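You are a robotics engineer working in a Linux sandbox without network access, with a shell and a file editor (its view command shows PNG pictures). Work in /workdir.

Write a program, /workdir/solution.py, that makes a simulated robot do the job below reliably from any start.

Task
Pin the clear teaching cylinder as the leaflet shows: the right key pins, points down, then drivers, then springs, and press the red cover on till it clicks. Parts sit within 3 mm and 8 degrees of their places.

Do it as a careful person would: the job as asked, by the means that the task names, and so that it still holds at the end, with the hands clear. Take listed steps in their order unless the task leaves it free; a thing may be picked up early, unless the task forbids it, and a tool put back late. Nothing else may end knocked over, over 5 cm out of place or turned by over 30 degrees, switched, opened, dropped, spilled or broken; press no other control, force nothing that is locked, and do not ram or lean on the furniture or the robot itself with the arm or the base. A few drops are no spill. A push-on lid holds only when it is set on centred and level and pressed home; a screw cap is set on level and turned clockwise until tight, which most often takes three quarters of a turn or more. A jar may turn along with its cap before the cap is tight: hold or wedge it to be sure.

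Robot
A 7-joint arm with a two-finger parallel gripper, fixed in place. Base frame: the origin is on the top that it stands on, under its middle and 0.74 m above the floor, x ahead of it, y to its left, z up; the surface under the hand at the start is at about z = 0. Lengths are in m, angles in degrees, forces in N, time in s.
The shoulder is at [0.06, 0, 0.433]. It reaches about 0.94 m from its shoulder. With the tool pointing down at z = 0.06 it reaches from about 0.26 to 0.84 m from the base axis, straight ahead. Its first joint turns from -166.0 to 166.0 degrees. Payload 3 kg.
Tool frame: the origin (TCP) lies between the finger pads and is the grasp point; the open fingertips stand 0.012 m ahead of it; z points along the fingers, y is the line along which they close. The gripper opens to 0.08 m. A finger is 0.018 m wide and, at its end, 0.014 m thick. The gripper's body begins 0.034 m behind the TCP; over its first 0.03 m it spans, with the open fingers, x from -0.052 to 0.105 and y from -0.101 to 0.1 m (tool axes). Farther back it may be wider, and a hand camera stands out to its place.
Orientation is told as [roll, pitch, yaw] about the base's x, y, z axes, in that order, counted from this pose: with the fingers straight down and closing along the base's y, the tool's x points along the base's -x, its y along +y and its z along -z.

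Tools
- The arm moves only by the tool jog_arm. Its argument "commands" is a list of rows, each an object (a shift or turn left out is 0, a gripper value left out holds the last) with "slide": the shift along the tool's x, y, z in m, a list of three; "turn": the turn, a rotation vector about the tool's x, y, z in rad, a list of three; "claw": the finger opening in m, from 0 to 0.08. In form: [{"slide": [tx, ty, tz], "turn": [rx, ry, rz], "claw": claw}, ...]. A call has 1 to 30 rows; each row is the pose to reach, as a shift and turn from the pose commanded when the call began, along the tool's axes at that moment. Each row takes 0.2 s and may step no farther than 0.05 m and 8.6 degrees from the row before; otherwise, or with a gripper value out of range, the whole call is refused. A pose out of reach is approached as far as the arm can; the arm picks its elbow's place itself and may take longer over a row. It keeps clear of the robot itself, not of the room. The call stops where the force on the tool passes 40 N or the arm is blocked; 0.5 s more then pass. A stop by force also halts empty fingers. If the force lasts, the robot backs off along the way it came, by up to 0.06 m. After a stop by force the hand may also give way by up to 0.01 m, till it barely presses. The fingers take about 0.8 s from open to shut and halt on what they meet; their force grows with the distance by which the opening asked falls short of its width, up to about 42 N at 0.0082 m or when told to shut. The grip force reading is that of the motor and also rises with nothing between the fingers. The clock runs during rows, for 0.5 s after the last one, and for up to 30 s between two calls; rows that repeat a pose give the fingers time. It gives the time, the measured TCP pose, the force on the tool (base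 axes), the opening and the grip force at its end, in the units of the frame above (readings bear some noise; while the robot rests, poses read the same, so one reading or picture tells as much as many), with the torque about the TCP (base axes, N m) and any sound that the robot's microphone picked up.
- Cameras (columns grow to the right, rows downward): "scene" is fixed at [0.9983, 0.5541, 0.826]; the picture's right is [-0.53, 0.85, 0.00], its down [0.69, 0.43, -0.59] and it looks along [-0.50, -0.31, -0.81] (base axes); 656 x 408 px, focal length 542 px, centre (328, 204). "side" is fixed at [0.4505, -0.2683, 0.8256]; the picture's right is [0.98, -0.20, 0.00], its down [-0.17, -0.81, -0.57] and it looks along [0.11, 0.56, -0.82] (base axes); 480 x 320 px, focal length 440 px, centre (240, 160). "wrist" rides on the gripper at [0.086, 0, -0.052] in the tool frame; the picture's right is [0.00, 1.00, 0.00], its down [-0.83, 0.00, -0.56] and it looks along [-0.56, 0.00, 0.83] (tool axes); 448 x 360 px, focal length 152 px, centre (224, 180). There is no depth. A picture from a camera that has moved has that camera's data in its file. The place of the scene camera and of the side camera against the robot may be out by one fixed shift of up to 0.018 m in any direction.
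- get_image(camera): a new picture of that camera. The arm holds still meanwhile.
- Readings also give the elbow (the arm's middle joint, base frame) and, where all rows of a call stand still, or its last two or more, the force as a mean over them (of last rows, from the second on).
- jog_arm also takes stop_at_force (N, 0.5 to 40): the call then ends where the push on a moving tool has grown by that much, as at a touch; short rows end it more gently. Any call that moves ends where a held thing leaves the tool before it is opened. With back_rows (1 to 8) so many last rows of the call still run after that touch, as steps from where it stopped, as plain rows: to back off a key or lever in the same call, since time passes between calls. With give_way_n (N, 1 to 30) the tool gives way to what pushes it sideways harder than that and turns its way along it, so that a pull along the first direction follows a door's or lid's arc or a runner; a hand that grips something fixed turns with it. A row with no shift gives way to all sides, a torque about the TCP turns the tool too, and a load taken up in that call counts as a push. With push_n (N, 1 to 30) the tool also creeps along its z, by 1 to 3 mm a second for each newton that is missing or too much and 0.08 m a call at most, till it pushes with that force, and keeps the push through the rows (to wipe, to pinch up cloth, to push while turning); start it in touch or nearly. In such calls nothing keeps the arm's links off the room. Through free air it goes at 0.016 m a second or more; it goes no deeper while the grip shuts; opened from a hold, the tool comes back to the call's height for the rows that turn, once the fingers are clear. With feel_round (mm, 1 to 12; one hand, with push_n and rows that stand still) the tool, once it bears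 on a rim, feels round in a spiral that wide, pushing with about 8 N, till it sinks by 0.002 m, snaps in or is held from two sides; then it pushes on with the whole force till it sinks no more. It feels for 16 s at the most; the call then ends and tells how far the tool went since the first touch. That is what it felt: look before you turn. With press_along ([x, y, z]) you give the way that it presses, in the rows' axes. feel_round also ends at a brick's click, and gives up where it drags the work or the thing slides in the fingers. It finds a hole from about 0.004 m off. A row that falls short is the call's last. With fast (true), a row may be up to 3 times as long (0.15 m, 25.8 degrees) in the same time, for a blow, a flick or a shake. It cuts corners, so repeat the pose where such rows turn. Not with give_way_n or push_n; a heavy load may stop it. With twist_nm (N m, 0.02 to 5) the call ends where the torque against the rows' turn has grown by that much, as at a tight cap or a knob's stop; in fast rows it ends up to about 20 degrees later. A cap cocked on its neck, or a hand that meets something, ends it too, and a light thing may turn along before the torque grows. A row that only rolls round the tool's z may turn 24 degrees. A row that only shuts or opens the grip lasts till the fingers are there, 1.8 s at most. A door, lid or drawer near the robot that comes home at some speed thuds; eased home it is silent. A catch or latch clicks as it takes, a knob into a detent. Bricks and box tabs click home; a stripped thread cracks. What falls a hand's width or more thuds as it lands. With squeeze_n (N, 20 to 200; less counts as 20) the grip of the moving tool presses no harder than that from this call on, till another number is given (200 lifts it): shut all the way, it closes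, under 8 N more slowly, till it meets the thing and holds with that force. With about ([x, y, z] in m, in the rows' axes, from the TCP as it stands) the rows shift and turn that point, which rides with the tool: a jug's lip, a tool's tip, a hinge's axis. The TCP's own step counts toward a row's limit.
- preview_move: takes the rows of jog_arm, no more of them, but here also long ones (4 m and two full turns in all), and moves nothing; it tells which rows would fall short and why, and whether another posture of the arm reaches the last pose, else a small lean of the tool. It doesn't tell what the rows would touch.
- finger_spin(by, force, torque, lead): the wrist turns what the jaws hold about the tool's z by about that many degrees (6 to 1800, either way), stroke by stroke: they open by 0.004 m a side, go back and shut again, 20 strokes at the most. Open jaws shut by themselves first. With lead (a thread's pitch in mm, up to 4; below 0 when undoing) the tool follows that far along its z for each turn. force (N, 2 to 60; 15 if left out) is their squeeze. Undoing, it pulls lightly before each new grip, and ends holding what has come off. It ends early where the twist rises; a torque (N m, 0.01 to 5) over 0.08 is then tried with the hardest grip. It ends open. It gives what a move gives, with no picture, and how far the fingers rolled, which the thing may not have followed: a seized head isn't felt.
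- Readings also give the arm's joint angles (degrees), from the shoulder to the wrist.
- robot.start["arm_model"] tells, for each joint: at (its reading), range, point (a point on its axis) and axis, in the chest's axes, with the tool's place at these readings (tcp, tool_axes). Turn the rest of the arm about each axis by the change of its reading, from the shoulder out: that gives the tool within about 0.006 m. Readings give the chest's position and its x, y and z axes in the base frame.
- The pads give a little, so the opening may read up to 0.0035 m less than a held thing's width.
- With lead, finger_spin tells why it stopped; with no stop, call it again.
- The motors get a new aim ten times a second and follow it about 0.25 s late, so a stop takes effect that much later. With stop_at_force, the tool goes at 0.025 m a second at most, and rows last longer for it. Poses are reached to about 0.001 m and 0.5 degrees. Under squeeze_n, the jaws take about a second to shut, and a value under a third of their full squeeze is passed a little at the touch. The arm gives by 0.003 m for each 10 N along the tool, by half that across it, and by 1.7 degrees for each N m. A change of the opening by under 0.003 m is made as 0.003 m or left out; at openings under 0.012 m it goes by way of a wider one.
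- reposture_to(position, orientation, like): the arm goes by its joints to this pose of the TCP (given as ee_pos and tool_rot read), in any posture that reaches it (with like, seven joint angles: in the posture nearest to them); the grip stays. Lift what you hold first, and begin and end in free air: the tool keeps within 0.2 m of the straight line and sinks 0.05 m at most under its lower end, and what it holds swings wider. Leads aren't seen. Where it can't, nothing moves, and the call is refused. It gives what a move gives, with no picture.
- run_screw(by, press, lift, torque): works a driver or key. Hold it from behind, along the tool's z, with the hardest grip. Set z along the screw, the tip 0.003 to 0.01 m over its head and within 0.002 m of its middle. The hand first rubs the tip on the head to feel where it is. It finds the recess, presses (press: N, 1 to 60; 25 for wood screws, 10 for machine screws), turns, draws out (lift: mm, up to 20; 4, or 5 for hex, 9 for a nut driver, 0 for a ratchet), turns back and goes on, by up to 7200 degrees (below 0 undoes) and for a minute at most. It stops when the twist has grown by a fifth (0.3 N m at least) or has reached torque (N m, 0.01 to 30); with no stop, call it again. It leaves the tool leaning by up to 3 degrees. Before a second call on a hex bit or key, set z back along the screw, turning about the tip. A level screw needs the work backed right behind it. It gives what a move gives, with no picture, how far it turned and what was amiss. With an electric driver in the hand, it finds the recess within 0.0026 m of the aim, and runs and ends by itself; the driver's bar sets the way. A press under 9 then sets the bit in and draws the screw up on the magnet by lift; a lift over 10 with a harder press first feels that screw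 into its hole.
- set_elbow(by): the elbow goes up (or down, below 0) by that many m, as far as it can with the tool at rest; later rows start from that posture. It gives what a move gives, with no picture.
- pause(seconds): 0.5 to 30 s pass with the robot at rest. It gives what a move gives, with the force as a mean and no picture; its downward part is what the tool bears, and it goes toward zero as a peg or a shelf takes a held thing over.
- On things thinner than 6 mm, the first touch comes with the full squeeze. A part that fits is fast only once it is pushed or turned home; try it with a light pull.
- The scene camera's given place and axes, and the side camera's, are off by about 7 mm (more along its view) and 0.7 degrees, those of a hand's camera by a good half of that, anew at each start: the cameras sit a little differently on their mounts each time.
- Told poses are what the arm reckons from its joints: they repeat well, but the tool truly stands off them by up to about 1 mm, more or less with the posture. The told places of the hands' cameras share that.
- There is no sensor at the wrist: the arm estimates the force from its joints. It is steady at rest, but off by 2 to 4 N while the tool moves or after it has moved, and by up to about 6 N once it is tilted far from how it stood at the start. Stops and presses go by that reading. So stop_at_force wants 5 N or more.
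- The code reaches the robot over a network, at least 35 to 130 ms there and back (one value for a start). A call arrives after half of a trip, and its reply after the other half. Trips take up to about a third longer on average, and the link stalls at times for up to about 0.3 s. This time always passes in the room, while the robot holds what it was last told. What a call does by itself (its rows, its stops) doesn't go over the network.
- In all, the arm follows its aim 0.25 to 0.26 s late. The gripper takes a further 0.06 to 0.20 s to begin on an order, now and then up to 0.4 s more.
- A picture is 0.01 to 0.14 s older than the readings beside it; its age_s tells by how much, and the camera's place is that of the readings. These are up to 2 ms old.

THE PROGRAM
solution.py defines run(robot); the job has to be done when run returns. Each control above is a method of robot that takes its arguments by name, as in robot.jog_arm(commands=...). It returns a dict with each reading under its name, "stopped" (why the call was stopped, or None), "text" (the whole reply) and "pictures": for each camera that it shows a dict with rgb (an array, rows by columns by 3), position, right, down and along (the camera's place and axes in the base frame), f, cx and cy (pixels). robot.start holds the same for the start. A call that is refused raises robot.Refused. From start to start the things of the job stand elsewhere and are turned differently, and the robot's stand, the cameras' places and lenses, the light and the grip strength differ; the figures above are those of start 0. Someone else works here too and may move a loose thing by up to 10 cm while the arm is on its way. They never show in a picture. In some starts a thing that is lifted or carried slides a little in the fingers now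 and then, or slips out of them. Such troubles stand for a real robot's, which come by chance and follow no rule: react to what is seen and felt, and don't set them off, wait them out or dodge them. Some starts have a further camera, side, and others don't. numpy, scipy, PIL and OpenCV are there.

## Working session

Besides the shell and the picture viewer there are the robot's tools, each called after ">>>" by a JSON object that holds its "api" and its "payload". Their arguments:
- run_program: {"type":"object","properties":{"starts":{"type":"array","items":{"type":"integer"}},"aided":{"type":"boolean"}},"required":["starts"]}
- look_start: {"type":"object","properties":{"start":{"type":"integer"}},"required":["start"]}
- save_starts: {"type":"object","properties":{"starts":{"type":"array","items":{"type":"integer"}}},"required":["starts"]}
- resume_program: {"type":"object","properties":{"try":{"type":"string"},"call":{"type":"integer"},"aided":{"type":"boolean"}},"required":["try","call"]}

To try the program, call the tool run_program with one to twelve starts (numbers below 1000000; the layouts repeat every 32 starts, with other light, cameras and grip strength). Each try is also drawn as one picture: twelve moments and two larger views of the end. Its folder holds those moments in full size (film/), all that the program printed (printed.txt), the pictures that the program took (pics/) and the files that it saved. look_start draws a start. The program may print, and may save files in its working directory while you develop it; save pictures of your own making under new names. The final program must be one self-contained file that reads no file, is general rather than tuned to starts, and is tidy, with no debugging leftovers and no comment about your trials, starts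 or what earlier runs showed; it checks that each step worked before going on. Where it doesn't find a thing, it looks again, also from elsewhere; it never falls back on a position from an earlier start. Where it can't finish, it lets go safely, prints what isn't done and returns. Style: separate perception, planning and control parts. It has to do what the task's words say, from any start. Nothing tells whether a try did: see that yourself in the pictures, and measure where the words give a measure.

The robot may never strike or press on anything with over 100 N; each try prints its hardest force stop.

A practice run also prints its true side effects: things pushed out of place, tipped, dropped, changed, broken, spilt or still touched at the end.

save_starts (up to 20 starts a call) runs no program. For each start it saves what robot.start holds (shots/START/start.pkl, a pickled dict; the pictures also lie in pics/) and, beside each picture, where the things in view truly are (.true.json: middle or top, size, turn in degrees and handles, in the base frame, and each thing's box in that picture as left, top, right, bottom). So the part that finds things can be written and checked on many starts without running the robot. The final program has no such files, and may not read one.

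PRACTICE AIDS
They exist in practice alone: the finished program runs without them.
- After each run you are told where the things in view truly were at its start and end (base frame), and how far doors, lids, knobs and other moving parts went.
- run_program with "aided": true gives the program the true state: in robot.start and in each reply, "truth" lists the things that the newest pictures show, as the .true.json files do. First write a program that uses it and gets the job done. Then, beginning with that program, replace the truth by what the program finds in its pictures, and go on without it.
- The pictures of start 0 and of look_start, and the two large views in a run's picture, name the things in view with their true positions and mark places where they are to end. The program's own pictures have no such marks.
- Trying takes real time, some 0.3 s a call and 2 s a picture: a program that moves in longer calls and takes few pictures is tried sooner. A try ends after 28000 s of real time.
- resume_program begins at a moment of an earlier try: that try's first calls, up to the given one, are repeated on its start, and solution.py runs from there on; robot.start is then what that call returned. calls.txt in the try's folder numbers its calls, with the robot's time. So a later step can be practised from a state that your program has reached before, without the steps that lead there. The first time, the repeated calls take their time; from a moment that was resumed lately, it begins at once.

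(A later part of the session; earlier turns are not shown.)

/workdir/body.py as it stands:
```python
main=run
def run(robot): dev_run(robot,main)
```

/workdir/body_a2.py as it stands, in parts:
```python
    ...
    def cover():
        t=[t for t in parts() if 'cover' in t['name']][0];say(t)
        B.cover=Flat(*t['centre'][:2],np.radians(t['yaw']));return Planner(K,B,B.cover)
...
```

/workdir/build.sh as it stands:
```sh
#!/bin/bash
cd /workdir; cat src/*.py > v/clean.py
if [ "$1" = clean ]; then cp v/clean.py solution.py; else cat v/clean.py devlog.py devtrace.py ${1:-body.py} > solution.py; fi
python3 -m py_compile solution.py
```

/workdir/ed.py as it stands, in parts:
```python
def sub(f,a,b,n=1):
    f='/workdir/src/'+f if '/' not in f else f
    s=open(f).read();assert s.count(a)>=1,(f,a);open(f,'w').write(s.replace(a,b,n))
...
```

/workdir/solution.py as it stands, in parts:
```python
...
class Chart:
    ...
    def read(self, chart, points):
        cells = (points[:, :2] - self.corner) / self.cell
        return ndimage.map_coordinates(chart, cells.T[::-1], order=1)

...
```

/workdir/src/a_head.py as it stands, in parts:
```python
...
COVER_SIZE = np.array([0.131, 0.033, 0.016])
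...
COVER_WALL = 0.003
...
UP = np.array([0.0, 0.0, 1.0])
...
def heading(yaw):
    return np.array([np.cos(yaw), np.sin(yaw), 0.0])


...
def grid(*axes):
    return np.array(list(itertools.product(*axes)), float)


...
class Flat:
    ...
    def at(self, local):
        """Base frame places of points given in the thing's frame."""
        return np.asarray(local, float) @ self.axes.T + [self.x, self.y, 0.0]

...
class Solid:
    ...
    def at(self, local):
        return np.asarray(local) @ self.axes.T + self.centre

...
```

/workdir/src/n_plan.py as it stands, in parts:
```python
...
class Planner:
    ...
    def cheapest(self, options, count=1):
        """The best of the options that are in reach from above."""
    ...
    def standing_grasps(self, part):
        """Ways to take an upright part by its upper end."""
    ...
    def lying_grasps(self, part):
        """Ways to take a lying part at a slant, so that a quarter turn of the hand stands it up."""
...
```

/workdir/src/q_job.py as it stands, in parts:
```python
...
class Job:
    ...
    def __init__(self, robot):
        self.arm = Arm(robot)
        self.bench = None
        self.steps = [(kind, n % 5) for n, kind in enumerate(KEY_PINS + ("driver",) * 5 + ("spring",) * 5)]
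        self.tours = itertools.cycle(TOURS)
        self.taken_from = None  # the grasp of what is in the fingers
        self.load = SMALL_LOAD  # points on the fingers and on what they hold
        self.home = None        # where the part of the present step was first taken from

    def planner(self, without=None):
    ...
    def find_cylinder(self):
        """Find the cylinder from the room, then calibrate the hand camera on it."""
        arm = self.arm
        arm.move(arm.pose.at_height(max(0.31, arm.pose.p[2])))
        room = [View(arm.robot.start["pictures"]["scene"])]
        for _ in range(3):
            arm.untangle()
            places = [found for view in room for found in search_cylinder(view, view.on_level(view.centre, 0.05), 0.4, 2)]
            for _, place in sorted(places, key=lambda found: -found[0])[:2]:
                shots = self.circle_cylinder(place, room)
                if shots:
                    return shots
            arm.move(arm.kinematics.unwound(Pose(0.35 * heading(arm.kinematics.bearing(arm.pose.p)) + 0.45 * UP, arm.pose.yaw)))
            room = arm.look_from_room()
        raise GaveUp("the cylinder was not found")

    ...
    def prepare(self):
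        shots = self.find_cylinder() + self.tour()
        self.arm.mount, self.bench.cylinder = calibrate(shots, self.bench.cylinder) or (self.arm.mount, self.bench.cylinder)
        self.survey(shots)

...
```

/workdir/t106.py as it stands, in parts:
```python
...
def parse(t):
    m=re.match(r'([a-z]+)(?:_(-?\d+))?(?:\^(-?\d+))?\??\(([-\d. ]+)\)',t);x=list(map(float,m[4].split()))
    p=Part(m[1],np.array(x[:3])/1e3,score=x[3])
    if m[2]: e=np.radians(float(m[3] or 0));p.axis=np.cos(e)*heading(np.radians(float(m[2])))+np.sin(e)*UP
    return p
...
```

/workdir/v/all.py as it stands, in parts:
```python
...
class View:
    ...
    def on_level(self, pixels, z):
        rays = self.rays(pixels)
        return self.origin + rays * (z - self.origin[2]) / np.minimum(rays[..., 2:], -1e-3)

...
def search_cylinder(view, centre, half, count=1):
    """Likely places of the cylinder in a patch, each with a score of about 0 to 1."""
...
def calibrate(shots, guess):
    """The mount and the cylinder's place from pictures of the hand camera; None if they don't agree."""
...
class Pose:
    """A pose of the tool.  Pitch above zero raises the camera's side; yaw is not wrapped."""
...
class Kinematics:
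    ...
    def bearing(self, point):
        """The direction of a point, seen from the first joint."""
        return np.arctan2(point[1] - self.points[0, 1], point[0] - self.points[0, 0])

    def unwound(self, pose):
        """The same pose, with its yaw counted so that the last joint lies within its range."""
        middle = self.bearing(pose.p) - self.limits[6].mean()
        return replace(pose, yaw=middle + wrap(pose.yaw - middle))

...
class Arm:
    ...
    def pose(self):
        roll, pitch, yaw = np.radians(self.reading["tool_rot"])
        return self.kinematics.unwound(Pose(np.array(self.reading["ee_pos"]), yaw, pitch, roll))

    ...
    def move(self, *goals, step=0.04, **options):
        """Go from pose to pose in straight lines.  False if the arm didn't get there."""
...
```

```bash
cd /workdir && sed -n 62,68p src/e_cover.py; echo ---; sed -n 180,204p src/n_plan.py; ./build.sh clean; python3 - <<'E'
import ast,re,collections
src=open('solution.py').read()
t=ast.parse(src)
names=[]
for n in ast.walk(t):
    if isinstance(n,(ast.FunctionDef,ast.ClassDef)): names.append(n.name)
for n in t.body:
    if isinstance(n,ast.Assign):
        for tg in n.targets:
            for x in ast.walk(tg):
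                if isinstance(x,ast.Name): names.append(x.id)
    if isinstance(n,(ast.Import,ast.ImportFrom)):
        for a in n.names: names.append(a.asname or a.name)
for nm in sorted(set(names)):
    c=len(re.findall(r'\b'+nm+r'\b',src))
    if c<2: print('unused',nm)
# unused locals / args
for f in ast.walk(t):
    if isinstance(f,ast.FunctionDef):
        st={x.id for x in ast.walk(f) if isinstance(x,ast.Name) and isinstance(x.ctx,ast.Store)}|{a.arg for a in f.args.args}
        ld={x.id for x in ast.walk(f) if isinstance(x,ast.Name) and isinstance(x.ctx,ast.Load)}
        u=[x for x in st-ld if x not in('_','self')]
        if u: print(f.name,u)
E
```

```text
def hollowness(view, cover, side):
    """How much one of the cover's broad faces darkens or brightens just inside its rim."""
    rim, normals = rectangle_rim(COVER_SIZE, 0.003, 0.008)
    wall, inside = (cover.at(rim - share * COVER_WALL * normals + side * COVER_SIZE[2] / 2 * UP) for share in (0.6, 1.5))
    steps = np.log((view.sample(view.rgb, wall)[:, 0] + 5) / (view.sample(view.rgb, inside)[:, 0] + 5))
    return np.median(np.r_[np.abs(steps[view.sees(wall) & view.sees(inside)]), 0.0])
---
        return options

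    def grasp(self, part, index):
        """The best way to take a part from which it can go into a chamber; None if there is none."""
        options = self.cheapest(self.standing_grasps(part), 3) if part.stands else self.cheapest(self.lying_grasps(part), 12)
        for option in options:
            mouth = self.over_chamber(index, option.pose.gripping(option.part, 2 * RADIUS), option.pose)
            if mouth and self.route(option.pose, mouth):
                return option
        return None

    def pinch(self, part):
        """The best way to get hold of a part at all, from any side; None if there is none."""
        options, top = [], part.centre[2] + part.half_height
        point = part.centre + (part.length / 2 - RADIUS) * part.axis[2] * part.axis
        for yaw, pitch in itertools.product(np.radians(np.arange(0, 360, 7.5)),
                                            np.radians([0, -8, 8, -16, 16, -24, 24, -33, 33, 39, 43, 47, 52])):
            pose = Pose(UP, np.arctan2(part.axis[1], part.axis[0]) + yaw, pitch)
            pose = pose.placing([-FINGER_HALF_WIDTH * np.sin(2 * pitch), 0, FINGER_REACH], point)
            skew = np.arcsin(min(abs(part.axis @ pose.axes[:, 1]), 1.0))  # it turns square as the fingers shut
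            width = 2 * RADIUS * np.cos(skew) + part.length * np.sin(skew)
            for offset, play, depth in itertools.product((0, -0.005, 0.005), (0.016, 0.010, 0.005), (0.012, 0.010, 0.008)):
                cost = abs(pitch) + 2 * np.sin(2 * skew) + 40 * width + 150 * abs(offset) - 100 * play - 400 * depth
                shifted = pose.moved(offset * heading(pose.yaw)).at_height(top - depth + tips_below(pitch))
                options.append(self.option(shifted, width + play, cost, part))
unused run
```

```bash
cd /workdir && grep -n "guesses" src/*.py; cat src/f_parts.py
```

```text
src/a_head.py:264:    guesses: list = field(default_factory=list)       # what else looks a bit like a spring
src/a_head.py:268:        (self.parts if part in self.parts else self.guesses).remove(part)
src/q_job.py:101:        bench.guesses = springs[count:count + 10]
src/q_job.py:138:        guesses = self.bench.guesses if kind == "spring" else []
src/q_job.py:139:        for parts in [self.candidates(kind)] + [[guess] for guess in guesses]:
# ---- Pins and springs -----------------------------------------------------------

LEANING = [np.cos(rise) * way + np.sin(rise) * UP for rise in np.radians([25, 50]) for way in CIRCLE[::2]]
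YELLOW = 72         # a brass part with more yellowness is taken for the yellow key pin
SURE_SPRING = 0.47  # empty sockets and stains score less than that as springs


def hide_fixtures(view, bench):
    """Mask the cylinder, the leaflet and the cover, through and past which no part is seen."""
    cylinder = bench.cylinder
    view.hide(cylinder.at(grid((-0.063, 0.063), (-0.014, 0.014), (0.05, TOP_Z + 0.001))))
    for centre, disc, offset in (
            (BARREL_CENTRE, CIRCLE[::3, ::-1] * (BARREL_RADIUS + 0.003), [BARREL_LENGTH / 2, 0, 0]),
            (BOW_CENTRE, CIRCLE[::3, [0, 2, 1]] * (BOW_RADIUS + 0.004), [0, 0.005, 0])):
        view.hide(cylinder.at(centre + np.r_[disc + offset, disc - offset]))
    if bench.leaflet:
        view.hide(leaflet_corners(bench.leaflet, 0.01))
    if bench.cover:
        view.hide(bench.cover.at(COVER_CORNERS * [1.04, 1.15, 1.2]))
    return view


def is_foot_hidden(view, part, bench):
    """Whether a board stands between a camera and the foot of a part on the bare table."""
    ground = part.centre * [1, 1, 0]
    sight = view.origin - ground
    edge = ground + sight * BOARD_Z / sight[2] + RADIUS * unit(sight * [1, 1, 0])
    return any(place.covers(edge, size) and not place.covers(ground, size) for place, size in bench.boards)


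def weighted_quantile(values, weights, share):
    order = np.argsort(values, 0)
    sums = np.cumsum(np.take_along_axis(weights, order, 0), 0)
    index = np.take_along_axis(order, (sums < share * sums[-1]).sum(0)[None], 0)
    return np.take_along_axis(values, index, 0)[0] * (sums[-1] > 0)


def search_spots(views, images, chart, heights, floor, count):
    """Places at which the images show a patch of a part's size from most sides."""
    scores = []
    for points in map(chart.points, heights):
        weights = np.array([view.sees(points) / ((points - view.origin) ** 2).sum(2) ** 2 for view in views])
        agreed = weighted_quantile(np.array([v.sample(i, points) for v, i in zip(views, images)]), weights, 0.35)
        scores.append(chart.mean_over(agreed, np.r_[0.002 * CIRCLE, 0.0045 * CIRCLE], 0.0)
                      - chart.mean_over(agreed, 0.016 * CIRCLE, 0.0))
    spots = chart.best_places(lambda yaw: np.max(scores, 0), [0.0], count, 0.014)
    return [place.at([0, 0, 0.012]) for score, place in spots if score > floor]


def nearest_views(views, point, count):
    seeing = [view for view in views if view.sees(point + 0.005 * np.r_[CIRCLE[::6], [UP]]).all()]
    return sorted(seeing, key=lambda view: np.linalg.norm(view.origin - point))[:count]


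def colour_at(views, points):
    """The hue in degrees and the saturation of the strongest colour at some points, glare left out."""
    tints = np.concatenate([view.sample(view.tint, points) for view in views])
    brightness = np.concatenate([view.sample(view.rgb, points).max(1) * view.sees(points) for view in views])
    weights = (tints ** 2).sum(1) * np.where(brightness < 240, brightness, brightness / 50)
    x, y = (weighted_quantile(column, weights, 0.5) for column in tints.T)
    return np.degrees(np.arctan2(y, x)), np.hypot(x, y)


def matches(view, image, part, shifts):
    """For each shift of a part, by how much an image is higher inside its outline than round it."""
    sunk = BOARD_Z - SOCKET_Z if part.is_in_socket else 0.0
    local, normals = outline(view, part.solid, part.corners(sunk), 2.5)
    pixels = view.project(part.solid.at(local) + shifts[:, None])
    band = max(1.0, 0.0013 * view.scale(part.centre))
    depths = np.array([-2.6, -1.4, -0.6, 0.6, 1.4, 2.6])[:, None, None, None] * band
    values = read_pixels(image, pixels + depths * normals)
    seen = read_pixels(view.free, pixels + 0.6 * band * normals) > 0.99
    return ((values[:3].mean(0) - values[3:].mean(0)) * seen).sum(1) / np.maximum(seen.sum(1), len(local) / 2)


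class PartFitter:
    """Fits a part of one kind to some views."""

    def __init__(self, views, kind):
        self.views, self.images = views, [view.evidence(kind) for view in views]

    def best_shift(self, part, shifts, steepness=0):
        weights = np.array([view.scale(part.centre) * unit(view.origin - part.centre)[2] ** steepness
                            for view in self.views])
        scores = [matches(view, image, part, shifts) for view, image in zip(self.views, self.images)]
        scores = weights @ scores / weights.sum()
        return replace(part.moved(shifts[scores.argmax()]), score=float(scores.max()))

    def slide(self, parts, reach, step):
        """The best fit among the given parts, each shifted on its level; one that leans, in height too."""
        steps = np.arange(-reach, reach + step / 2, step)
        return max((self.best_shift(part, grid(steps, steps, [-step, 0.0, step] if part.leans else [0.0]))
                    for part in parts), key=lambda fit: fit.score)

    def refine(self, part, reach):
        """The best fit near a part that is known to stand, to lie or to lean."""
        for step, swing in ((0.001, 8.0), (0.0004, 3.0), (0.00015, 1.5)):
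            swings = [0.0] if part.stands else np.radians([-swing, 0.0, swing])
            turned = [part.swung(*angles) for angles in itertools.product(swings, [0.0] if part.lies else swings)]
            part = self.slide(turned, reach, step)
            reach = 1.5 * step
        return part

    def from_above(self, part):
        """A part's score in the steepest views: these tell its posture, for its sides mirror the table."""
        return self.best_shift(part, grid(*[(-0.001, 0, 0.001)] * 2, [0.0]), steepness=6).score

    def settle(self, kind, spot, bench, least=0.0):
        """The best fit near a spot: standing, unless lying or leaning scores better, and over `least`."""
        fits = []
        for axes in ([UP], CIRCLE[:12], LEANING):
            part = self.slide([bench.resting(Part(kind, spot, axis)) for axis in axes], 0.008, 0.002)
            fits.append(self.refine(part if axes is LEANING else bench.resting(part), 0.002))
        standing, lying, leaning = map(self.from_above, fits)
        if leaning > max(1.3 * standing, 1.1 * lying, least) and 0.25 < fits[2].axis[2] < 0.82:
            return fits[2]
        return fits[1] if lying > max(1.1 * standing, least) else fits[0]


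def point_first(views, part):
    """A lying key pin, turned so that its point is where the best side view shows it."""
    if part.kind not in KEY_PINS or not part.lies:
        return part
    view = max(views, key=lambda v: v.scale(part.centre) * unit(v.origin - part.centre)[2] ** 2)
    images, leeway = [100 * view.evidence(part.kind)], np.array([0.0007, 0.002, 0.002, 0.05, 0.01, 0.001])
    this, other = (np.minimum(fit_outline([view], ((images, 3, 1.0), (images, 1.5, 0.4)),
                                          way.solid, way.corners(), leeway)[1], 1.5).mean()
                   for way in (part, part.reversed()))
    return replace(part if this <= other else part.reversed(), is_doubtful=abs(this - other) < 0.08)


def colour_of(views, part):
    return colour_at(views, part.head - np.linspace(0.001, 0.012, 5)[:, None] * part.axis)


def nearest_kind(hue):
    return min(HUE, key=lambda kind: abs(wrap(HUE[kind] - hue, 360)))


def fit_pin(views, spot, bench):
    """The coloured pin or the driver at a spot; None if there is none."""
    kind = nearest_kind(colour_at(views, spot + np.linspace(-0.004, 0.026, 9)[:, None] * UP)[0])
    for _ in range(2):
        part = PartFitter(views, kind).settle(kind, spot, bench)
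        hue, saturation = colour_of(views, part)
        kind, spot = nearest_kind(hue), part.centre
        if kind == part.kind:
            break
    if part.score < 0.2 or saturation < 0.22:
        return None
    if kind == "red" and bench.cover and bench.cover.flat.covers(part.centre, COVER_SIZE + 0.03):
        part.score *= 0.4  # it may be a corner of the cover
    if kind in ("yellow", "driver"):  # alike in hue, but the key pin is brighter and longer
        fitter = PartFitter(views, kind)
        pin, driver = (fitter.refine(bench.resting(replace(part, kind=k)), 0.003) for k in ("yellow", "driver"))
        yellowness = hue + 50 * saturation + 100 * (pin.score / driver.score - 1)
        part = replace(pin if yellowness > YELLOW else driver, yellowness=yellowness)
    return replace(point_first(views, part), is_doubtful=False)


def fit_spring(views, spot, bench):
    part = PartFitter(views, "spring").settle("spring", spot, bench)
    if any(place.covers(part.centre, size) for place, size in bench.dark_boards) or part.leans:
        part.score *= 0.75  # printed figures and empty sockets look like these, too
    return part if part.score > 0.22 and colour_of(views, part)[1] < 0.3 else None


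def find_parts(views, bench, centre, half):
    """The pins and springs that some views show in a patch of the table."""
    chart, parts = Chart(centre, half, 0.002), []
    colours, wires = [np.linalg.norm(view.tint, axis=2) for view in views], [view.wire for view in views]
    for fit, spots in ((fit_pin, search_spots(views, colours, chart, (0.011, 0.021, 0.031), 0.06, 30)),
                       (fit_spring, search_spots(views, wires, chart, (0.011, 0.019), 0.12, 40))):
        for spot in spots:
            near = nearest_views(views, spot, 6)
            if len(near) >= min(2, len(views)) and not any(part.covers(spot) for part in parts):
                part = fit(near, spot, bench)
                if part and not any(other.covers(part.centre) for other in parts):
                    parts.append(part)
    return parts


def name_brass(parts, bench, has_yellow):
    """Make the labels agree with the count: five drivers and, while it is out, one yellow key pin."""
    def likeness(part):
        return part.yellowness - 100 * any(old.kind == "driver" and old.covers(part.centre) for old in bench.parts)

    brass = sorted((part for part in parts if part.kind in ("yellow", "driver")), key=likeness, reverse=True)
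    for part in brass:
        is_yellow = has_yellow and part is brass[0] and (len(brass) > 5 or likeness(part) > YELLOW)
        part.kind = "yellow" if is_yellow else "driver"
        if part.stands:
            part.centre = bench.resting(part).centre


def rank_springs(parts, bench):
    """The springs among new parts, and those listed before that they don't show, the likeliest first."""
    earlier = [replace(part, score=min(part.score, SURE_SPRING)) for part in bench.parts]
    springs = []
    for part in sorted(parts + earlier, key=lambda part: -part.score):
        if part.kind == "spring" and not any(spring.covers(part.centre) for spring in springs):
            springs.append(part)
    return springs


def refit_part(views, part, bench):
    """A part's exact place from near views, the last of them the nearest; None if it isn't there."""
    fitter, nearest = PartFitter(views, part.kind), PartFitter(views[-1:], part.kind)
    fit = fitter.refine(part, 0.005)
    if len(views) > 1 and part.kind != "spring":  # a spring is too faint from above to tell its posture
        other = fitter.settle(part.kind, part.centre, bench, least=0.3)  # glare on a top lowers all scores
        if part.leans or fitter.from_above(other) > 1.15 * fitter.from_above(fit):
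            fit = other
    if len(views) > 1 and fit.is_in_socket:  # a part that fell may stand beside one
        beside = fitter.refine(fit.moved((RIM_Z - SOCKET_Z) * UP), 0.008)
        fit = beside if beside.score > fit.score + 0.045 else fit
    near_fit = nearest.refine(fit, 0.003)
    if near_fit.score < (0.35 if part.kind == "spring" else 0.12):
        return None
    if part.kind == "spring" or np.linalg.norm(near_fit.centre - fit.centre) > 0.0025:
        fit = near_fit
    if is_foot_hidden(views[-1], part, bench):  # then the nearest view can't tell how far off the part is
        away = unit((part.centre - views[-1].origin) * [1, 1, 0])
        fit = fit.moved(away * ((PartFitter(views[:1], part.kind).refine(part, 0.002).centre - fit.centre) @ away))
    return point_first(views, replace(fit, score=max(part.score, near_fit.score)))


def shows_in_chamber(view, kind, index, cylinder):
    """Whether a part is seen through the cylinder's clear wall.  A spring also hides its driver's top."""
    def evidence(kind, depths=(0.0,)):
        head, face = seated(kind, index, cylinder).head, np.r_[0.002 * CIRCLE[::4], 0.004 * CIRCLE[::2]]
        return np.mean([view.sample(view.evidence(kind), head - depth * UP + face) for depth in depths])

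    if kind == "spring":
        return evidence("spring", (0.0, 0.005, 0.010, 0.015)) - evidence("driver") > 0.42
    return evidence(kind) > 0.32
```

```bash
cd /workdir && python3 - <<'E'
from ed import *
sub('src/q_job.py','''        self.home = None
        for _ in range(10):''','''        self.home, self.bench.guesses = None, []  # guesses are worth a try only after a fresh survey
        for _ in range(10):''')
sub('src/q_job.py','''            places = [found for view in room for found in search_cylinder(view, view.on_level(view.centre, 0.05), 0.4, 2)]
''','''            places = [found for view in room
                      for found in search_cylinder(view, view.on_level(view.centre, 0.05), 0.4, 2)]
''')
sub('src/q_job.py','''            arm.move(arm.kinematics.unwound(Pose(0.35 * heading(arm.kinematics.bearing(arm.pose.p)) + 0.45 * UP, arm.pose.yaw)))
''','''            drawn_back = Pose(0.35 * heading(arm.kinematics.bearing(arm.pose.p)) + 0.45 * UP, arm.pose.yaw)
            arm.move(arm.kinematics.unwound(drawn_back))
''')
sub('src/q_job.py','''        self.arm.mount, self.bench.cylinder = calibrate(shots, self.bench.cylinder) or (self.arm.mount, self.bench.cylinder)
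''','''        fit = calibrate(shots, self.bench.cylinder)
        if fit:
            self.arm.mount, self.bench.cylinder = fit
''')
sub('src/e_cover.py','''    wall, inside = (cover.at(rim - share * COVER_WALL * normals + side * COVER_SIZE[2] / 2 * UP) for share in (0.6, 1.5))
''','''    face = side * COVER_SIZE[2] / 2 * UP
    wall, inside = (cover.at(face + rim - share * COVER_WALL * normals) for share in (0.6, 1.5))
''')
sub('src/n_plan.py','''        options = self.cheapest(self.standing_grasps(part), 3) if part.stands else self.cheapest(self.lying_grasps(part), 12)
        for option in options:''','''        options, count = (self.standing_grasps(part), 3) if part.stands else (self.lying_grasps(part), 12)
        for option in self.cheapest(options, count):''')
sub('src/n_plan.py','''            for offset, play, depth in itertools.product((0, -0.005, 0.005), (0.016, 0.010, 0.005), (0.012, 0.010, 0.008)):
''','''            for offset, play, depth in grid((0, -0.005, 0.005), (0.016, 0.010, 0.005), (0.012, 0.010, 0.008)):
''')
E
awk 'length>120{print FILENAME": "FNR": "length}' src/*.py; cat src/n_plan.py
```

```text
def obstacles_on(bench, without=None):
    """All that the arm may meet, but for the one thing that it goes for."""
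    boxes, cylinder = Obstacles(), bench.cylinder
    boxes.add([0.5, 0, -0.1], np.eye(3), [4, 4, 0.2])
    for low, high in np.array(STAND + (POST,)):
        boxes.add((low + high) / 2, np.eye(3), high - low)
    boxes.add_block(cylinder, OUTLINE + 0.002, TOP_Z)
    boxes.add_bar(cylinder.at(BARREL_CENTRE), cylinder.axes, BARREL_LENGTH, BARREL_RADIUS)
    boxes.add_bar(cylinder.at(BOW_CENTRE), turn("z", cylinder.yaw + np.pi / 2), 0.010, BOW_RADIUS + 0.001)
    for place, size in bench.boards:
        boxes.add_block(place, size, BOARD_Z)
    back = cylinder.local(leaflet_corners(bench.leaflet))[:, 1].max() + 0.03 if bench.leaflet else 0.38
    boxes.add(cylinder.at([0, back + 0.5, 0]), cylinder.axes, [4, 1, 4])  # the wall behind the leaflet
    if bench.leaflet:
        axes = bench.leaflet.axes @ turn("x", -LEAFLET_LEAN)
        middle = leaflet_corners(bench.leaflet).mean(0) + 0.06 * axes[:, 1]
        boxes.add(middle, axes, [LEAFLET_SIZE[0] + 0.01, 0.124, LEAFLET_SIZE[1] + 0.01])
    if bench.cover and bench.cover is not without:
        boxes.add(bench.cover.centre, bench.cover.axes, COVER_SIZE + [0.002, 0.002, 0])
    for part in bench.parts:
        if part is not without:
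            boxes.add_bar(part.centre, part.axes[:, ::-1], part.length, RADIUS)
    return boxes


def tips_below(pitch):
    """How far the fingers' lowest corner lies under the TCP."""
    return FINGER_REACH * np.cos(pitch) + FINGER_HALF_WIDTH * abs(np.sin(pitch))


def quarter_turned(pitch):
    return pitch - np.sign(pitch) * np.pi / 2


def lowest_corner(pose):
    return np.array([-np.sign(pose.pitch) * FINGER_HALF_WIDTH, 0.0, FINGER_REACH])


@dataclass
class Option:
    """A pose to work in, with the fingers' opening on the way there."""
    pose: Pose
    gap: float
    cost: float
    part: Part = None
    is_pinch: bool = False  # good for moving the part, not for putting it in

    def following(self, part):
        """The same grasp for the part as it is seen now, a little off the place planned for."""
        before, after = (np.arctan2(p.axis[1], p.axis[0]) for p in (self.part, part))
        swing = wrap(after - before, np.pi) if part.lies else 0.0
        place = part.centre + turn("z", swing) @ (self.pose.p - self.part.centre)
        return replace(self, pose=replace(self.pose, p=place, yaw=self.pose.yaw + swing), part=part)


class Planner:
    """Chooses poses and ways that the arm can reach without touching anything."""

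    def __init__(self, kinematics, bench, without=None):
        self.kinematics, self.bench = kinematics, bench
        self.obstacles = obstacles_on(bench, without)

    def body_room(self, pose):
        return self.obstacles.clearance(pose.at(HAND_BODY))

    def finger_room(self, pose, gap):
        return self.obstacles.clearance(pose.at(finger_points(gap)))

    def has_room(self, joints):
        """Whether there is such a posture, with the forearm clear."""
        if joints is None:
            return False
        centres, radii = self.kinematics.links(joints)
        return bool((self.obstacles.distances(centres) > radii).all())

    def reaches(self, pose, spare=0.1):
        return self.has_room(self.kinematics.solve(pose, spare))

    def twist(self, pose):
        """How far the arm twists on its way down to a pose; endless if it can't get there."""
        top = pose.at_height(max(TRAVEL_Z, pose.p[2]))
        plain = joints = self.kinematics.solve(top)
        for below in top.towards(pose, 0.02, 1.0):
            joints = self.kinematics.solve(below, start=joints) if self.has_room(joints) else None
        return np.linalg.norm((joints - plain)[::2]) if self.has_room(joints) else np.inf

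    def is_free(self, pose):
        return self.body_room(pose) > 0.015 and self.finger_room(pose, 0.08) > 0.02 and self.reaches(pose)

    def in_sight(self, pose, part):
        """Whether nothing stands between the camera and a part, just before it is taken."""
        camera = pose.moved(APPROACH * UP).at(CAMERA_PLACE)
        ray = part.centre + np.linspace(0.15, 1, 12)[:, None] * (camera - part.centre)
        return self.obstacles.distances(ray).min() > 0.006

    def viewpoint(self, point, yaw, height):
        """A free pose with the camera straight above a point, near a yaw and a height; or None."""
        choices = sorted(itertools.product((0, 0.03, 0.06, 0.10), np.radians(np.arange(-150, 181, 30))),
                         key=lambda choice: 15 * choice[0] + abs(choice[1]))
        poses = (self.kinematics.unwound(Pose(UP, yaw + swing).placing(CAMERA_PLACE, point).at_height(height + rise))
                 for rise, swing in choices)
        return next((pose for pose in poses if self.is_free(pose)), None)

    def lookouts(self, spread, twist):
        """Poses for a tour round the cylinder; the last two look back toward the arm's stand."""
        cylinder, bearing, sights = self.bench.cylinder, self.kinematics.bearing, []
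        for angle in np.radians(np.arange(0, 360, 45)) + twist:
            point = cylinder.at([0.22 * spread * np.cos(angle), 0.13 * spread * np.sin(angle) - 0.045, 0])
            sights.append((point - 0.03 * heading(bearing(point) + twist), bearing(point) + twist))
        for side in (-1, 1):
            point = cylinder.at([0.2 * np.sign(cylinder.local(np.zeros(3))[0]), 0.06 * side - 0.05, 0])
            sights.append((point, bearing(point) + np.pi + 0.3 * side))
        return filter(None, (self.viewpoint(point, yaw, 0.20) for point, yaw in sights))

    def drawbacks(self, option):
        """What adds to an option's cost, in turn: failed attempts, tight room, a hidden part, a twisted arm."""
        pose = option.pose
        failures = sum(map(pose.is_like, self.bench.failed_poses))
        yield 3.0 * failures if failures < 2 else np.inf
        way_up = pose.towards(pose.at_height(max(TRAVEL_Z, pose.p[2])), 0.03, 1.0)
        fingers = self.finger_room(pose, option.gap)
        yield 3 * max(0.0, 1 - fingers / 0.0028) ** 2 if fingers > 0.0008 else np.inf
        body = self.body_room(pose)
        if body > 0.002:
            body = min(body, *map(self.body_room, way_up))
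        yield 4 * max(0.0, 1 - body / 0.018) ** 2 if body > 0.002 else np.inf
        yield 0.0 if all(self.finger_room(above, option.gap) > 0.0008 for above in way_up) else np.inf
        yield 0.0 if option.part is None or self.in_sight(pose, option.part) else 2.0
        twist = self.twist(pose)
        yield 4 * max(0.0, twist - 0.25) ** 2 if twist < 0.8 else np.inf

    def cheapest(self, options, count=1):
        """The best of the options that are in reach from above."""
        rated = []
        for option in sorted(options, key=lambda o: o.cost):
            limit = rated[-1].cost if len(rated) == count else np.inf
            if option.cost >= limit:
                break
            for cost in itertools.accumulate(self.drawbacks(option), initial=option.cost):
                if cost >= limit:
                    break
            else:
                rated = sorted(rated + [replace(option, cost=cost)], key=lambda o: o.cost)[:count]
        return rated

    def option(self, pose, gap, cost, part=None):
        """A pose as an option, dearer where the last joint is far from the middle of its range."""
        pose = self.kinematics.unwound(pose)
        wound = (self.kinematics.bearing(pose.p) - pose.yaw + 0.5) / np.pi
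        return Option(pose, gap, cost + 0.2 * wound ** 2, part)

    def best(self, options):
        return next(iter(self.cheapest(options)), None)

    def standing_grasps(self, part):
        """Ways to take an upright part by its upper end."""
        lowest = max(part.head[2] - 0.014, part.foot[2] + 0.0095)
        options = []
        for yaw, pitch, gap, rise in itertools.product(
                np.radians(np.arange(0, 360, 7.5)), np.radians([0, -7, 7, -15, 15, -25, 25, 35, 45, 52]),
                (0.028, 0.021), (0.0, 0.004)):
            pose = Pose(part.centre, yaw, pitch).placing([0, 0, 0.004], part.centre)
            options.append(self.option(pose.at_height(lowest + rise + tips_below(pitch)), gap,
                                       2.5 * abs(pitch) + 100 * (0.028 - gap) + 100 * rise, part))
        return options

    def lying_grasps(self, part):
        """Ways to take a lying part at a slant, so that a quarter turn of the hand stands it up."""
        ends = [part] if part.kind in KEY_PINS else [part, part.reversed()]
        options = []
        for end, pitch, gap, stick_out in itertools.product(
                ends, np.radians([45, 37, 30, 22, -15, -22, -28]), (0.028, 0.021), (0.007, 0.005)):
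            toward_head = np.arctan2(end.axis[1], end.axis[0])
            upright = quarter_turned(pitch)
            stick_out += (end.length - LENGTH["driver"]) / 2
            point = end.foot + (tips_below(upright) + stick_out) * end.axis
            height = part.centre[2] - RADIUS + 0.002 + tips_below(pitch)
            pose = Pose(point, toward_head + (0.0 if pitch > 0 else np.pi), pitch).at_height(height)
            options.append(self.option(pose, gap, abs(upright) + 100 * (0.028 - gap) - 50 * stick_out, end))
        return options

    def grasp(self, part, index):
        """The best way to take a part from which it can go into a chamber; None if there is none."""
        options, count = (self.standing_grasps(part), 3) if part.stands else (self.lying_grasps(part), 12)
        for option in self.cheapest(options, count):
            mouth = self.over_chamber(index, option.pose.gripping(option.part, 2 * RADIUS), option.pose)
            if mouth and self.route(option.pose, mouth):
                return option
        return None

    def pinch(self, part):
        """The best way to get hold of a part at all, from any side; None if there is none."""
        options, top = [], part.centre[2] + part.half_height
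        point = part.centre + (part.length / 2 - RADIUS) * part.axis[2] * part.axis
        for yaw, pitch in itertools.product(np.radians(np.arange(0, 360, 7.5)),
                                            np.radians([0, -8, 8, -16, 16, -24, 24, -33, 33, 39, 43, 47, 52])):
            pose = Pose(UP, np.arctan2(part.axis[1], part.axis[0]) + yaw, pitch)
            pose = pose.placing([-FINGER_HALF_WIDTH * np.sin(2 * pitch), 0, FINGER_REACH], point)
            skew = np.arcsin(min(abs(part.axis @ pose.axes[:, 1]), 1.0))  # it turns square as the fingers shut
            width = 2 * RADIUS * np.cos(skew) + part.length * np.sin(skew)
            for offset, play, depth in grid((0, -0.005, 0.005), (0.016, 0.010, 0.005), (0.012, 0.010, 0.008)):
                cost = abs(pitch) + 2 * np.sin(2 * skew) + 40 * width + 150 * abs(offset) - 100 * play - 400 * depth
                shifted = pose.moved(offset * heading(pose.yaw)).at_height(top - depth + tips_below(pitch))
                options.append(self.option(shifted, width + play, cost, part))
        best = self.best(options)
        return best and replace(best, is_pinch=True)

    def open_spots(self, near, radius):
        """Points over the table with the most room round them, the better the nearer to a pose."""
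        spots = self.bench.cylinder.at(grid(np.arange(-0.3, 0.31, 0.03), np.arange(-0.18, 0.07, 0.03), [0.04]))
        room = np.min([self.obstacles.distances(spots + side) for side in radius * CIRCLE[::3]], 0)
        return spots[np.argsort(0.02 * np.linalg.norm(spots - near.p, axis=1) - room)]

    def lay_down(self, held, near):
        """The pose that lays a held part down in the open, and the part as it will lie; or None."""
        pitch = min(np.radians(np.arange(-30, 51, 5)),
                    key=lambda pitch: abs(Pose(UP, 0.0, pitch).axes[2] @ held.axis) + 0.3 * abs(pitch))
        points = np.r_[held.solid.at(held.corners()), finger_points(0.05)]
        cost, plan = np.inf, None
        for spot, swing in itertools.product(self.open_spots(near, 0.035)[:20], SWINGS):
            pose = self.kinematics.unwound(Pose(UP, near.yaw + swing, pitch).placing(held.centre, spot))
            pose = pose.moved((0.0005 - pose.at(points)[:, 2].min()) * UP)
            if self.body_room(pose) > 0.003 and self.reaches(pose) and self.route(near, pose):
                axis = unit(pose.axes @ held.axis * [1, 1, 0])
                part = replace(held, centre=np.r_[spot[:2], RADIUS], axis=axis, is_doubtful=False)
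                grasp = self.grasp(part, 2)
                if (grasp.cost if grasp else 99) < cost:
                    cost, plan = grasp.cost if grasp else 99, (pose, part)
                if cost < 0.8:
                    break
        return plan

    def cover_grasp(self, cover):
        """How to take the lying cover by its long sides; None if there is no way."""
        options, width, top = [], np.abs(cover.flat.axes[:, 1] @ cover.axes) @ COVER_SIZE, extent(cover, UP) / 2
        for side, along, pitch, (play, depth) in itertools.product(
                (0, np.pi), (0, -0.012, 0.012, -0.035, 0.035), np.radians([0, -10, 10, -20, 20, 30]),
                ((0.015, 0.012), (0.007, 0.012), (0.011, 0.009))):
            point = cover.at([along, 0, 0])
            pose = Pose(UP, cover.flat.yaw + side, pitch).placing([0, 0, 0.008], point)
            cost = 40 * abs(along) + 2 * abs(pitch) + 3 * pitch ** 2 + 40 * (0.015 - play) + 300 * (0.012 - depth)
            options.append(self.option(pose.at_height(point[2] + top - depth + tips_below(pitch)), width + play, cost))
        return self.best(options)

    def turning_grasps(self, cover):
        """Ways to take the cover by an end, at a slant, for a quarter turn of the hand.

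        That turn stands a lying cover on its end, and lays a standing one face up.
        """
        stands, options = stands_on_end(cover), []
        top, ends = (cover.axes[:, 2], [UP]) if stands else (UP, [cover.axes[:, 0], -cover.axes[:, 0]])
        for end, slant in itertools.product(ends, np.radians([45, 37, 30, -22, -28])):
            point = cover.centre + (COVER_SIZE[0] / 2 - 0.016) * end
            point += (extent(cover, top) / 2 - 0.014 + tips_below(slant)) * top
            lean, pitch = (top, quarter_turned(slant)) if stands else (end, slant)
            pose = Pose(point, np.arctan2(lean[1], lean[0]) + np.pi * (pitch < 0), pitch)
            options.append(self.option(pose, extent(cover, pose.axes[:, 1]) + 0.015, abs(slant - np.pi / 4) / 2))
        return options

    def cover_places(self, cover, grasp, pitch):
        """Places to set the cover down with the hand at that pitch, the best for the next grasp first."""
        held = squared(grasp.pose.relative(cover), ACROSS)
        turned, options, rated = settled(replace(grasp.pose, pitch=pitch).carrying(held)), [], []
        for spot, swing in itertools.product(self.open_spots(grasp.pose, 0.05)[:40], SWINGS):
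            place = Solid(np.r_[spot[:2], turned.centre[2]], turn("z", swing) @ turned.axes)
            footprint = place.at(COVER_SURFACE) * [1, 1, 0]
            if (self.obstacles.clearance(np.r_[footprint + 0.015 * UP, footprint + 0.08 * UP]) > 0.012
                    and self.bench.cylinder.local(footprint)[:, 1].min() > TABLE_EDGE_Y + 0.04):
                pose = self.bringing(held, place)
                cost = 0.1 * abs(pose.yaw - grasp.pose.yaw) + 0.5 * np.linalg.norm(pose.p - grasp.pose.p)
                options.append(self.option(pose, grasp.gap, cost))
        for option in self.cheapest(options, 40):
            place = option.pose.carrying(held)
            after = self.cover_grasp(place) if is_face_up(place) else self.best(self.turning_grasps(place))
            if after:
                rated.append(replace(option, cost=option.cost + 2 * after.cost))
        return (option.pose.carrying(held) for option in sorted(rated, key=lambda option: option.cost)
                if self.route(grasp.pose, option.pose, cover_load(held)))

    def cover_turn(self, cover):
        """A grasp, and the place where a quarter turn of the hand sets the cover down; or None."""
        grasps = self.cheapest(self.turning_grasps(cover), 4) if is_level(cover) else []
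        return next(((grasp, place) for grasp in grasps
                     for place in self.cover_places(cover, grasp, quarter_turned(grasp.pose.pitch))), None)

    def cover_shift(self, cover):
        """A grasp of the lying cover, and a level place where it can be turned, if it needs that; or None."""
        grasp = None if stands_on_end(cover) else self.cover_grasp(cover)
        places = itertools.islice(self.cover_places(cover, grasp, grasp.pose.pitch), 8) if grasp else []
        return next(((grasp, place) for place in places if is_face_up(place) or self.cover_turn(place)), None)

    def cover_touches(self, cover):
        """Poses with a corner of the shut fingers on the cover's top."""
        outward, options = self.kinematics.bearing(cover.centre), []
        for swing, lean, way, along, across in itertools.product(
                np.radians(np.arange(-175, 176, 25)), np.radians([10, 16, 20, 24, 28, 35]), (-1, 1),
                (0, -0.008, 0.008, -0.024, 0.024), (0, -0.009, 0.009)):
            pose = Pose(UP, outward + swing + np.pi * (way > 0), way * lean)
            pose = pose.placing(lowest_corner(pose), cover.at([along, across, COVER_SIZE[2] / 2]))
            options.append(self.option(pose, 0.0, 30 * abs(along) + 15 * abs(across) + abs(swing) + lean))
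        return [option.pose for option in self.cheapest(options, 10)]

    def stroke(self, touches, shift):
        """The first and the last pose of a free stroke from one of the touches, ending most upright; or None."""
        for touch, share in itertools.product(touches, (0.1, 0.5, 1.0)):
            corner = lowest_corner(touch)
            end = replace(touch, pitch=share * touch.pitch).placing(corner, touch.at(corner) + shift)
            if all(self.body_room(pose) > 0.004 and self.finger_room(pose, 0.0) > 0.002 and self.reaches(pose)
                   for pose in touch.towards(end, 0.025, 1.0)):
                return touch, end
        return None

    def cover_drag(self, cover, grasp):
        """A stroke after which the cover has a better grasp, or at least lies nearer; or None."""
        if grasp and grasp.cost < HANDY:
            return None
        to_beat, cover = grasp.cost - 0.3 if grasp else 20.0, Solid(cover.centre, cover.flat.axes)
        outward, touches = self.kinematics.bearing(cover.centre), self.cover_touches(cover)
        top = cover.at(box_surface([-1, -1, 0.4] * COVER_SIZE / 2, COVER_SIZE / 2, 0.006))
        ways = np.r_[outward + np.pi + np.radians([0, -30, 30, -60, 60, -90, 90]),
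                     self.bench.cylinder.yaw - np.radians([0, 15, 30, 60, 90, 120, 150, 165, 180])]
        best = None
        for length, way in itertools.product((0.045, 0.07, 0.025, 0.10, 0.13), ways):
            shift = length * heading(way)
            if all(self.obstacles.clearance(top + share * shift) > 0.004 for share in (0.3, 0.6, 0.9, 1.2)):
                stroke = self.stroke(touches, shift)
                after = stroke and self.cover_grasp(cover.moved(0.8 * shift))
                cost = after.cost + 2 * length if after else 20 + shift @ heading(outward)
                if stroke and cost < to_beat:
                    to_beat, best = cost, stroke
            if to_beat < HANDY and best:
                break
        return best

    def bringing(self, held, place):
        """The pose that has a held solid (in the tool's frame) at a place."""
        roll, pitch, yaw = Rotation.from_matrix(place.axes @ held.axes.T @ FINGERS_DOWN).as_euler("xyz")
        return self.kinematics.unwound(Pose(UP, yaw, pitch, roll).placing(held.centre, place.centre))

    def over_top(self, held, near):
        """The pose that has the held cover seated on the cylinder; or None."""
        cylinder = self.bench.cylinder
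        poses = [self.bringing(held, Solid(cylinder.at([0, 0, COVER_SEAT_Z]), place.axes))
                 for place in (cylinder, cylinder.reversed())]
        return min(filter(self.reaches, poses), key=lambda pose: abs(pose.yaw - near.yaw), default=None)

    def fingertips_at(self, point):
        """The upright pose with the fingertips at a point, closing across the row of chambers."""
        poses = (Pose(point + FINGER_REACH * UP, self.bench.cylinder.yaw + side) for side in (0, np.pi))
        return min((self.option(pose, 0.0, 0.0) for pose in poses), key=lambda option: option.cost).pose

    def over_chamber(self, index, held, near):
        """The pose that stands a held part (in the tool's frame) upright on a chamber's mouth."""
        cylinder, options = self.bench.cylinder, []
        pitch = np.arctan2(held.axis[0], -held.axis[2])
        for side, swing in itertools.product((-1, 1), np.radians([0, -20, 20, -40, 40, -60, 60])):
            pose = Pose(UP, cylinder.yaw + side * np.pi / 2 + swing, pitch)
            option = self.option(pose.placing(held.foot, cylinder.at(chamber(index))), 0.024, abs(swing))
            options.append(replace(option, cost=option.cost + 0.1 * abs(option.pose.yaw - near.yaw)))
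        best = self.best(options)
        return best and best.pose

    def route(self, start, goal, load=SMALL_LOAD):
        """Poses to pass in free air, from above one pose to above another; None if no way is found."""
        start, goal = (pose.at_height(max(TRAVEL_Z, pose.p[2])) for pose in (start, goal))
        halfway = Pose((start.p + goal.p) / 2, (start.yaw + goal.yaw) / 2, (start.pitch + goal.pitch) / 2)
        detours = [[], [halfway.moved(0.05 * heading(self.kinematics.bearing(halfway.p)))]]
        for height in (0.23, 0.30):
            up, down = start.at_height(max(height, start.p[2])), goal.at_height(max(height, goal.p[2]))
            central = replace(halfway, p=self.bench.cylinder.at([0, -0.04, height]))
            detours += [[up, down], [central], [replace(start, p=central.p), replace(goal, p=central.p)]]
        for detour in detours:
            stops = [start] + detour + [goal]
            way = [pose for a, b in zip(stops, stops[1:]) for pose in a.towards(b, 0.03, np.radians(15))]
            if all(self.obstacles.clearance(pose.at(np.r_[HAND_BODY, load])) > 0.008 and self.reaches(pose, -0.1)
                   for pose in way[:-1]):
                return stops
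        return None
```

```bash
cd /workdir && ./build.sh body.py && cp -r src src_043
```

```text
(no output)
```

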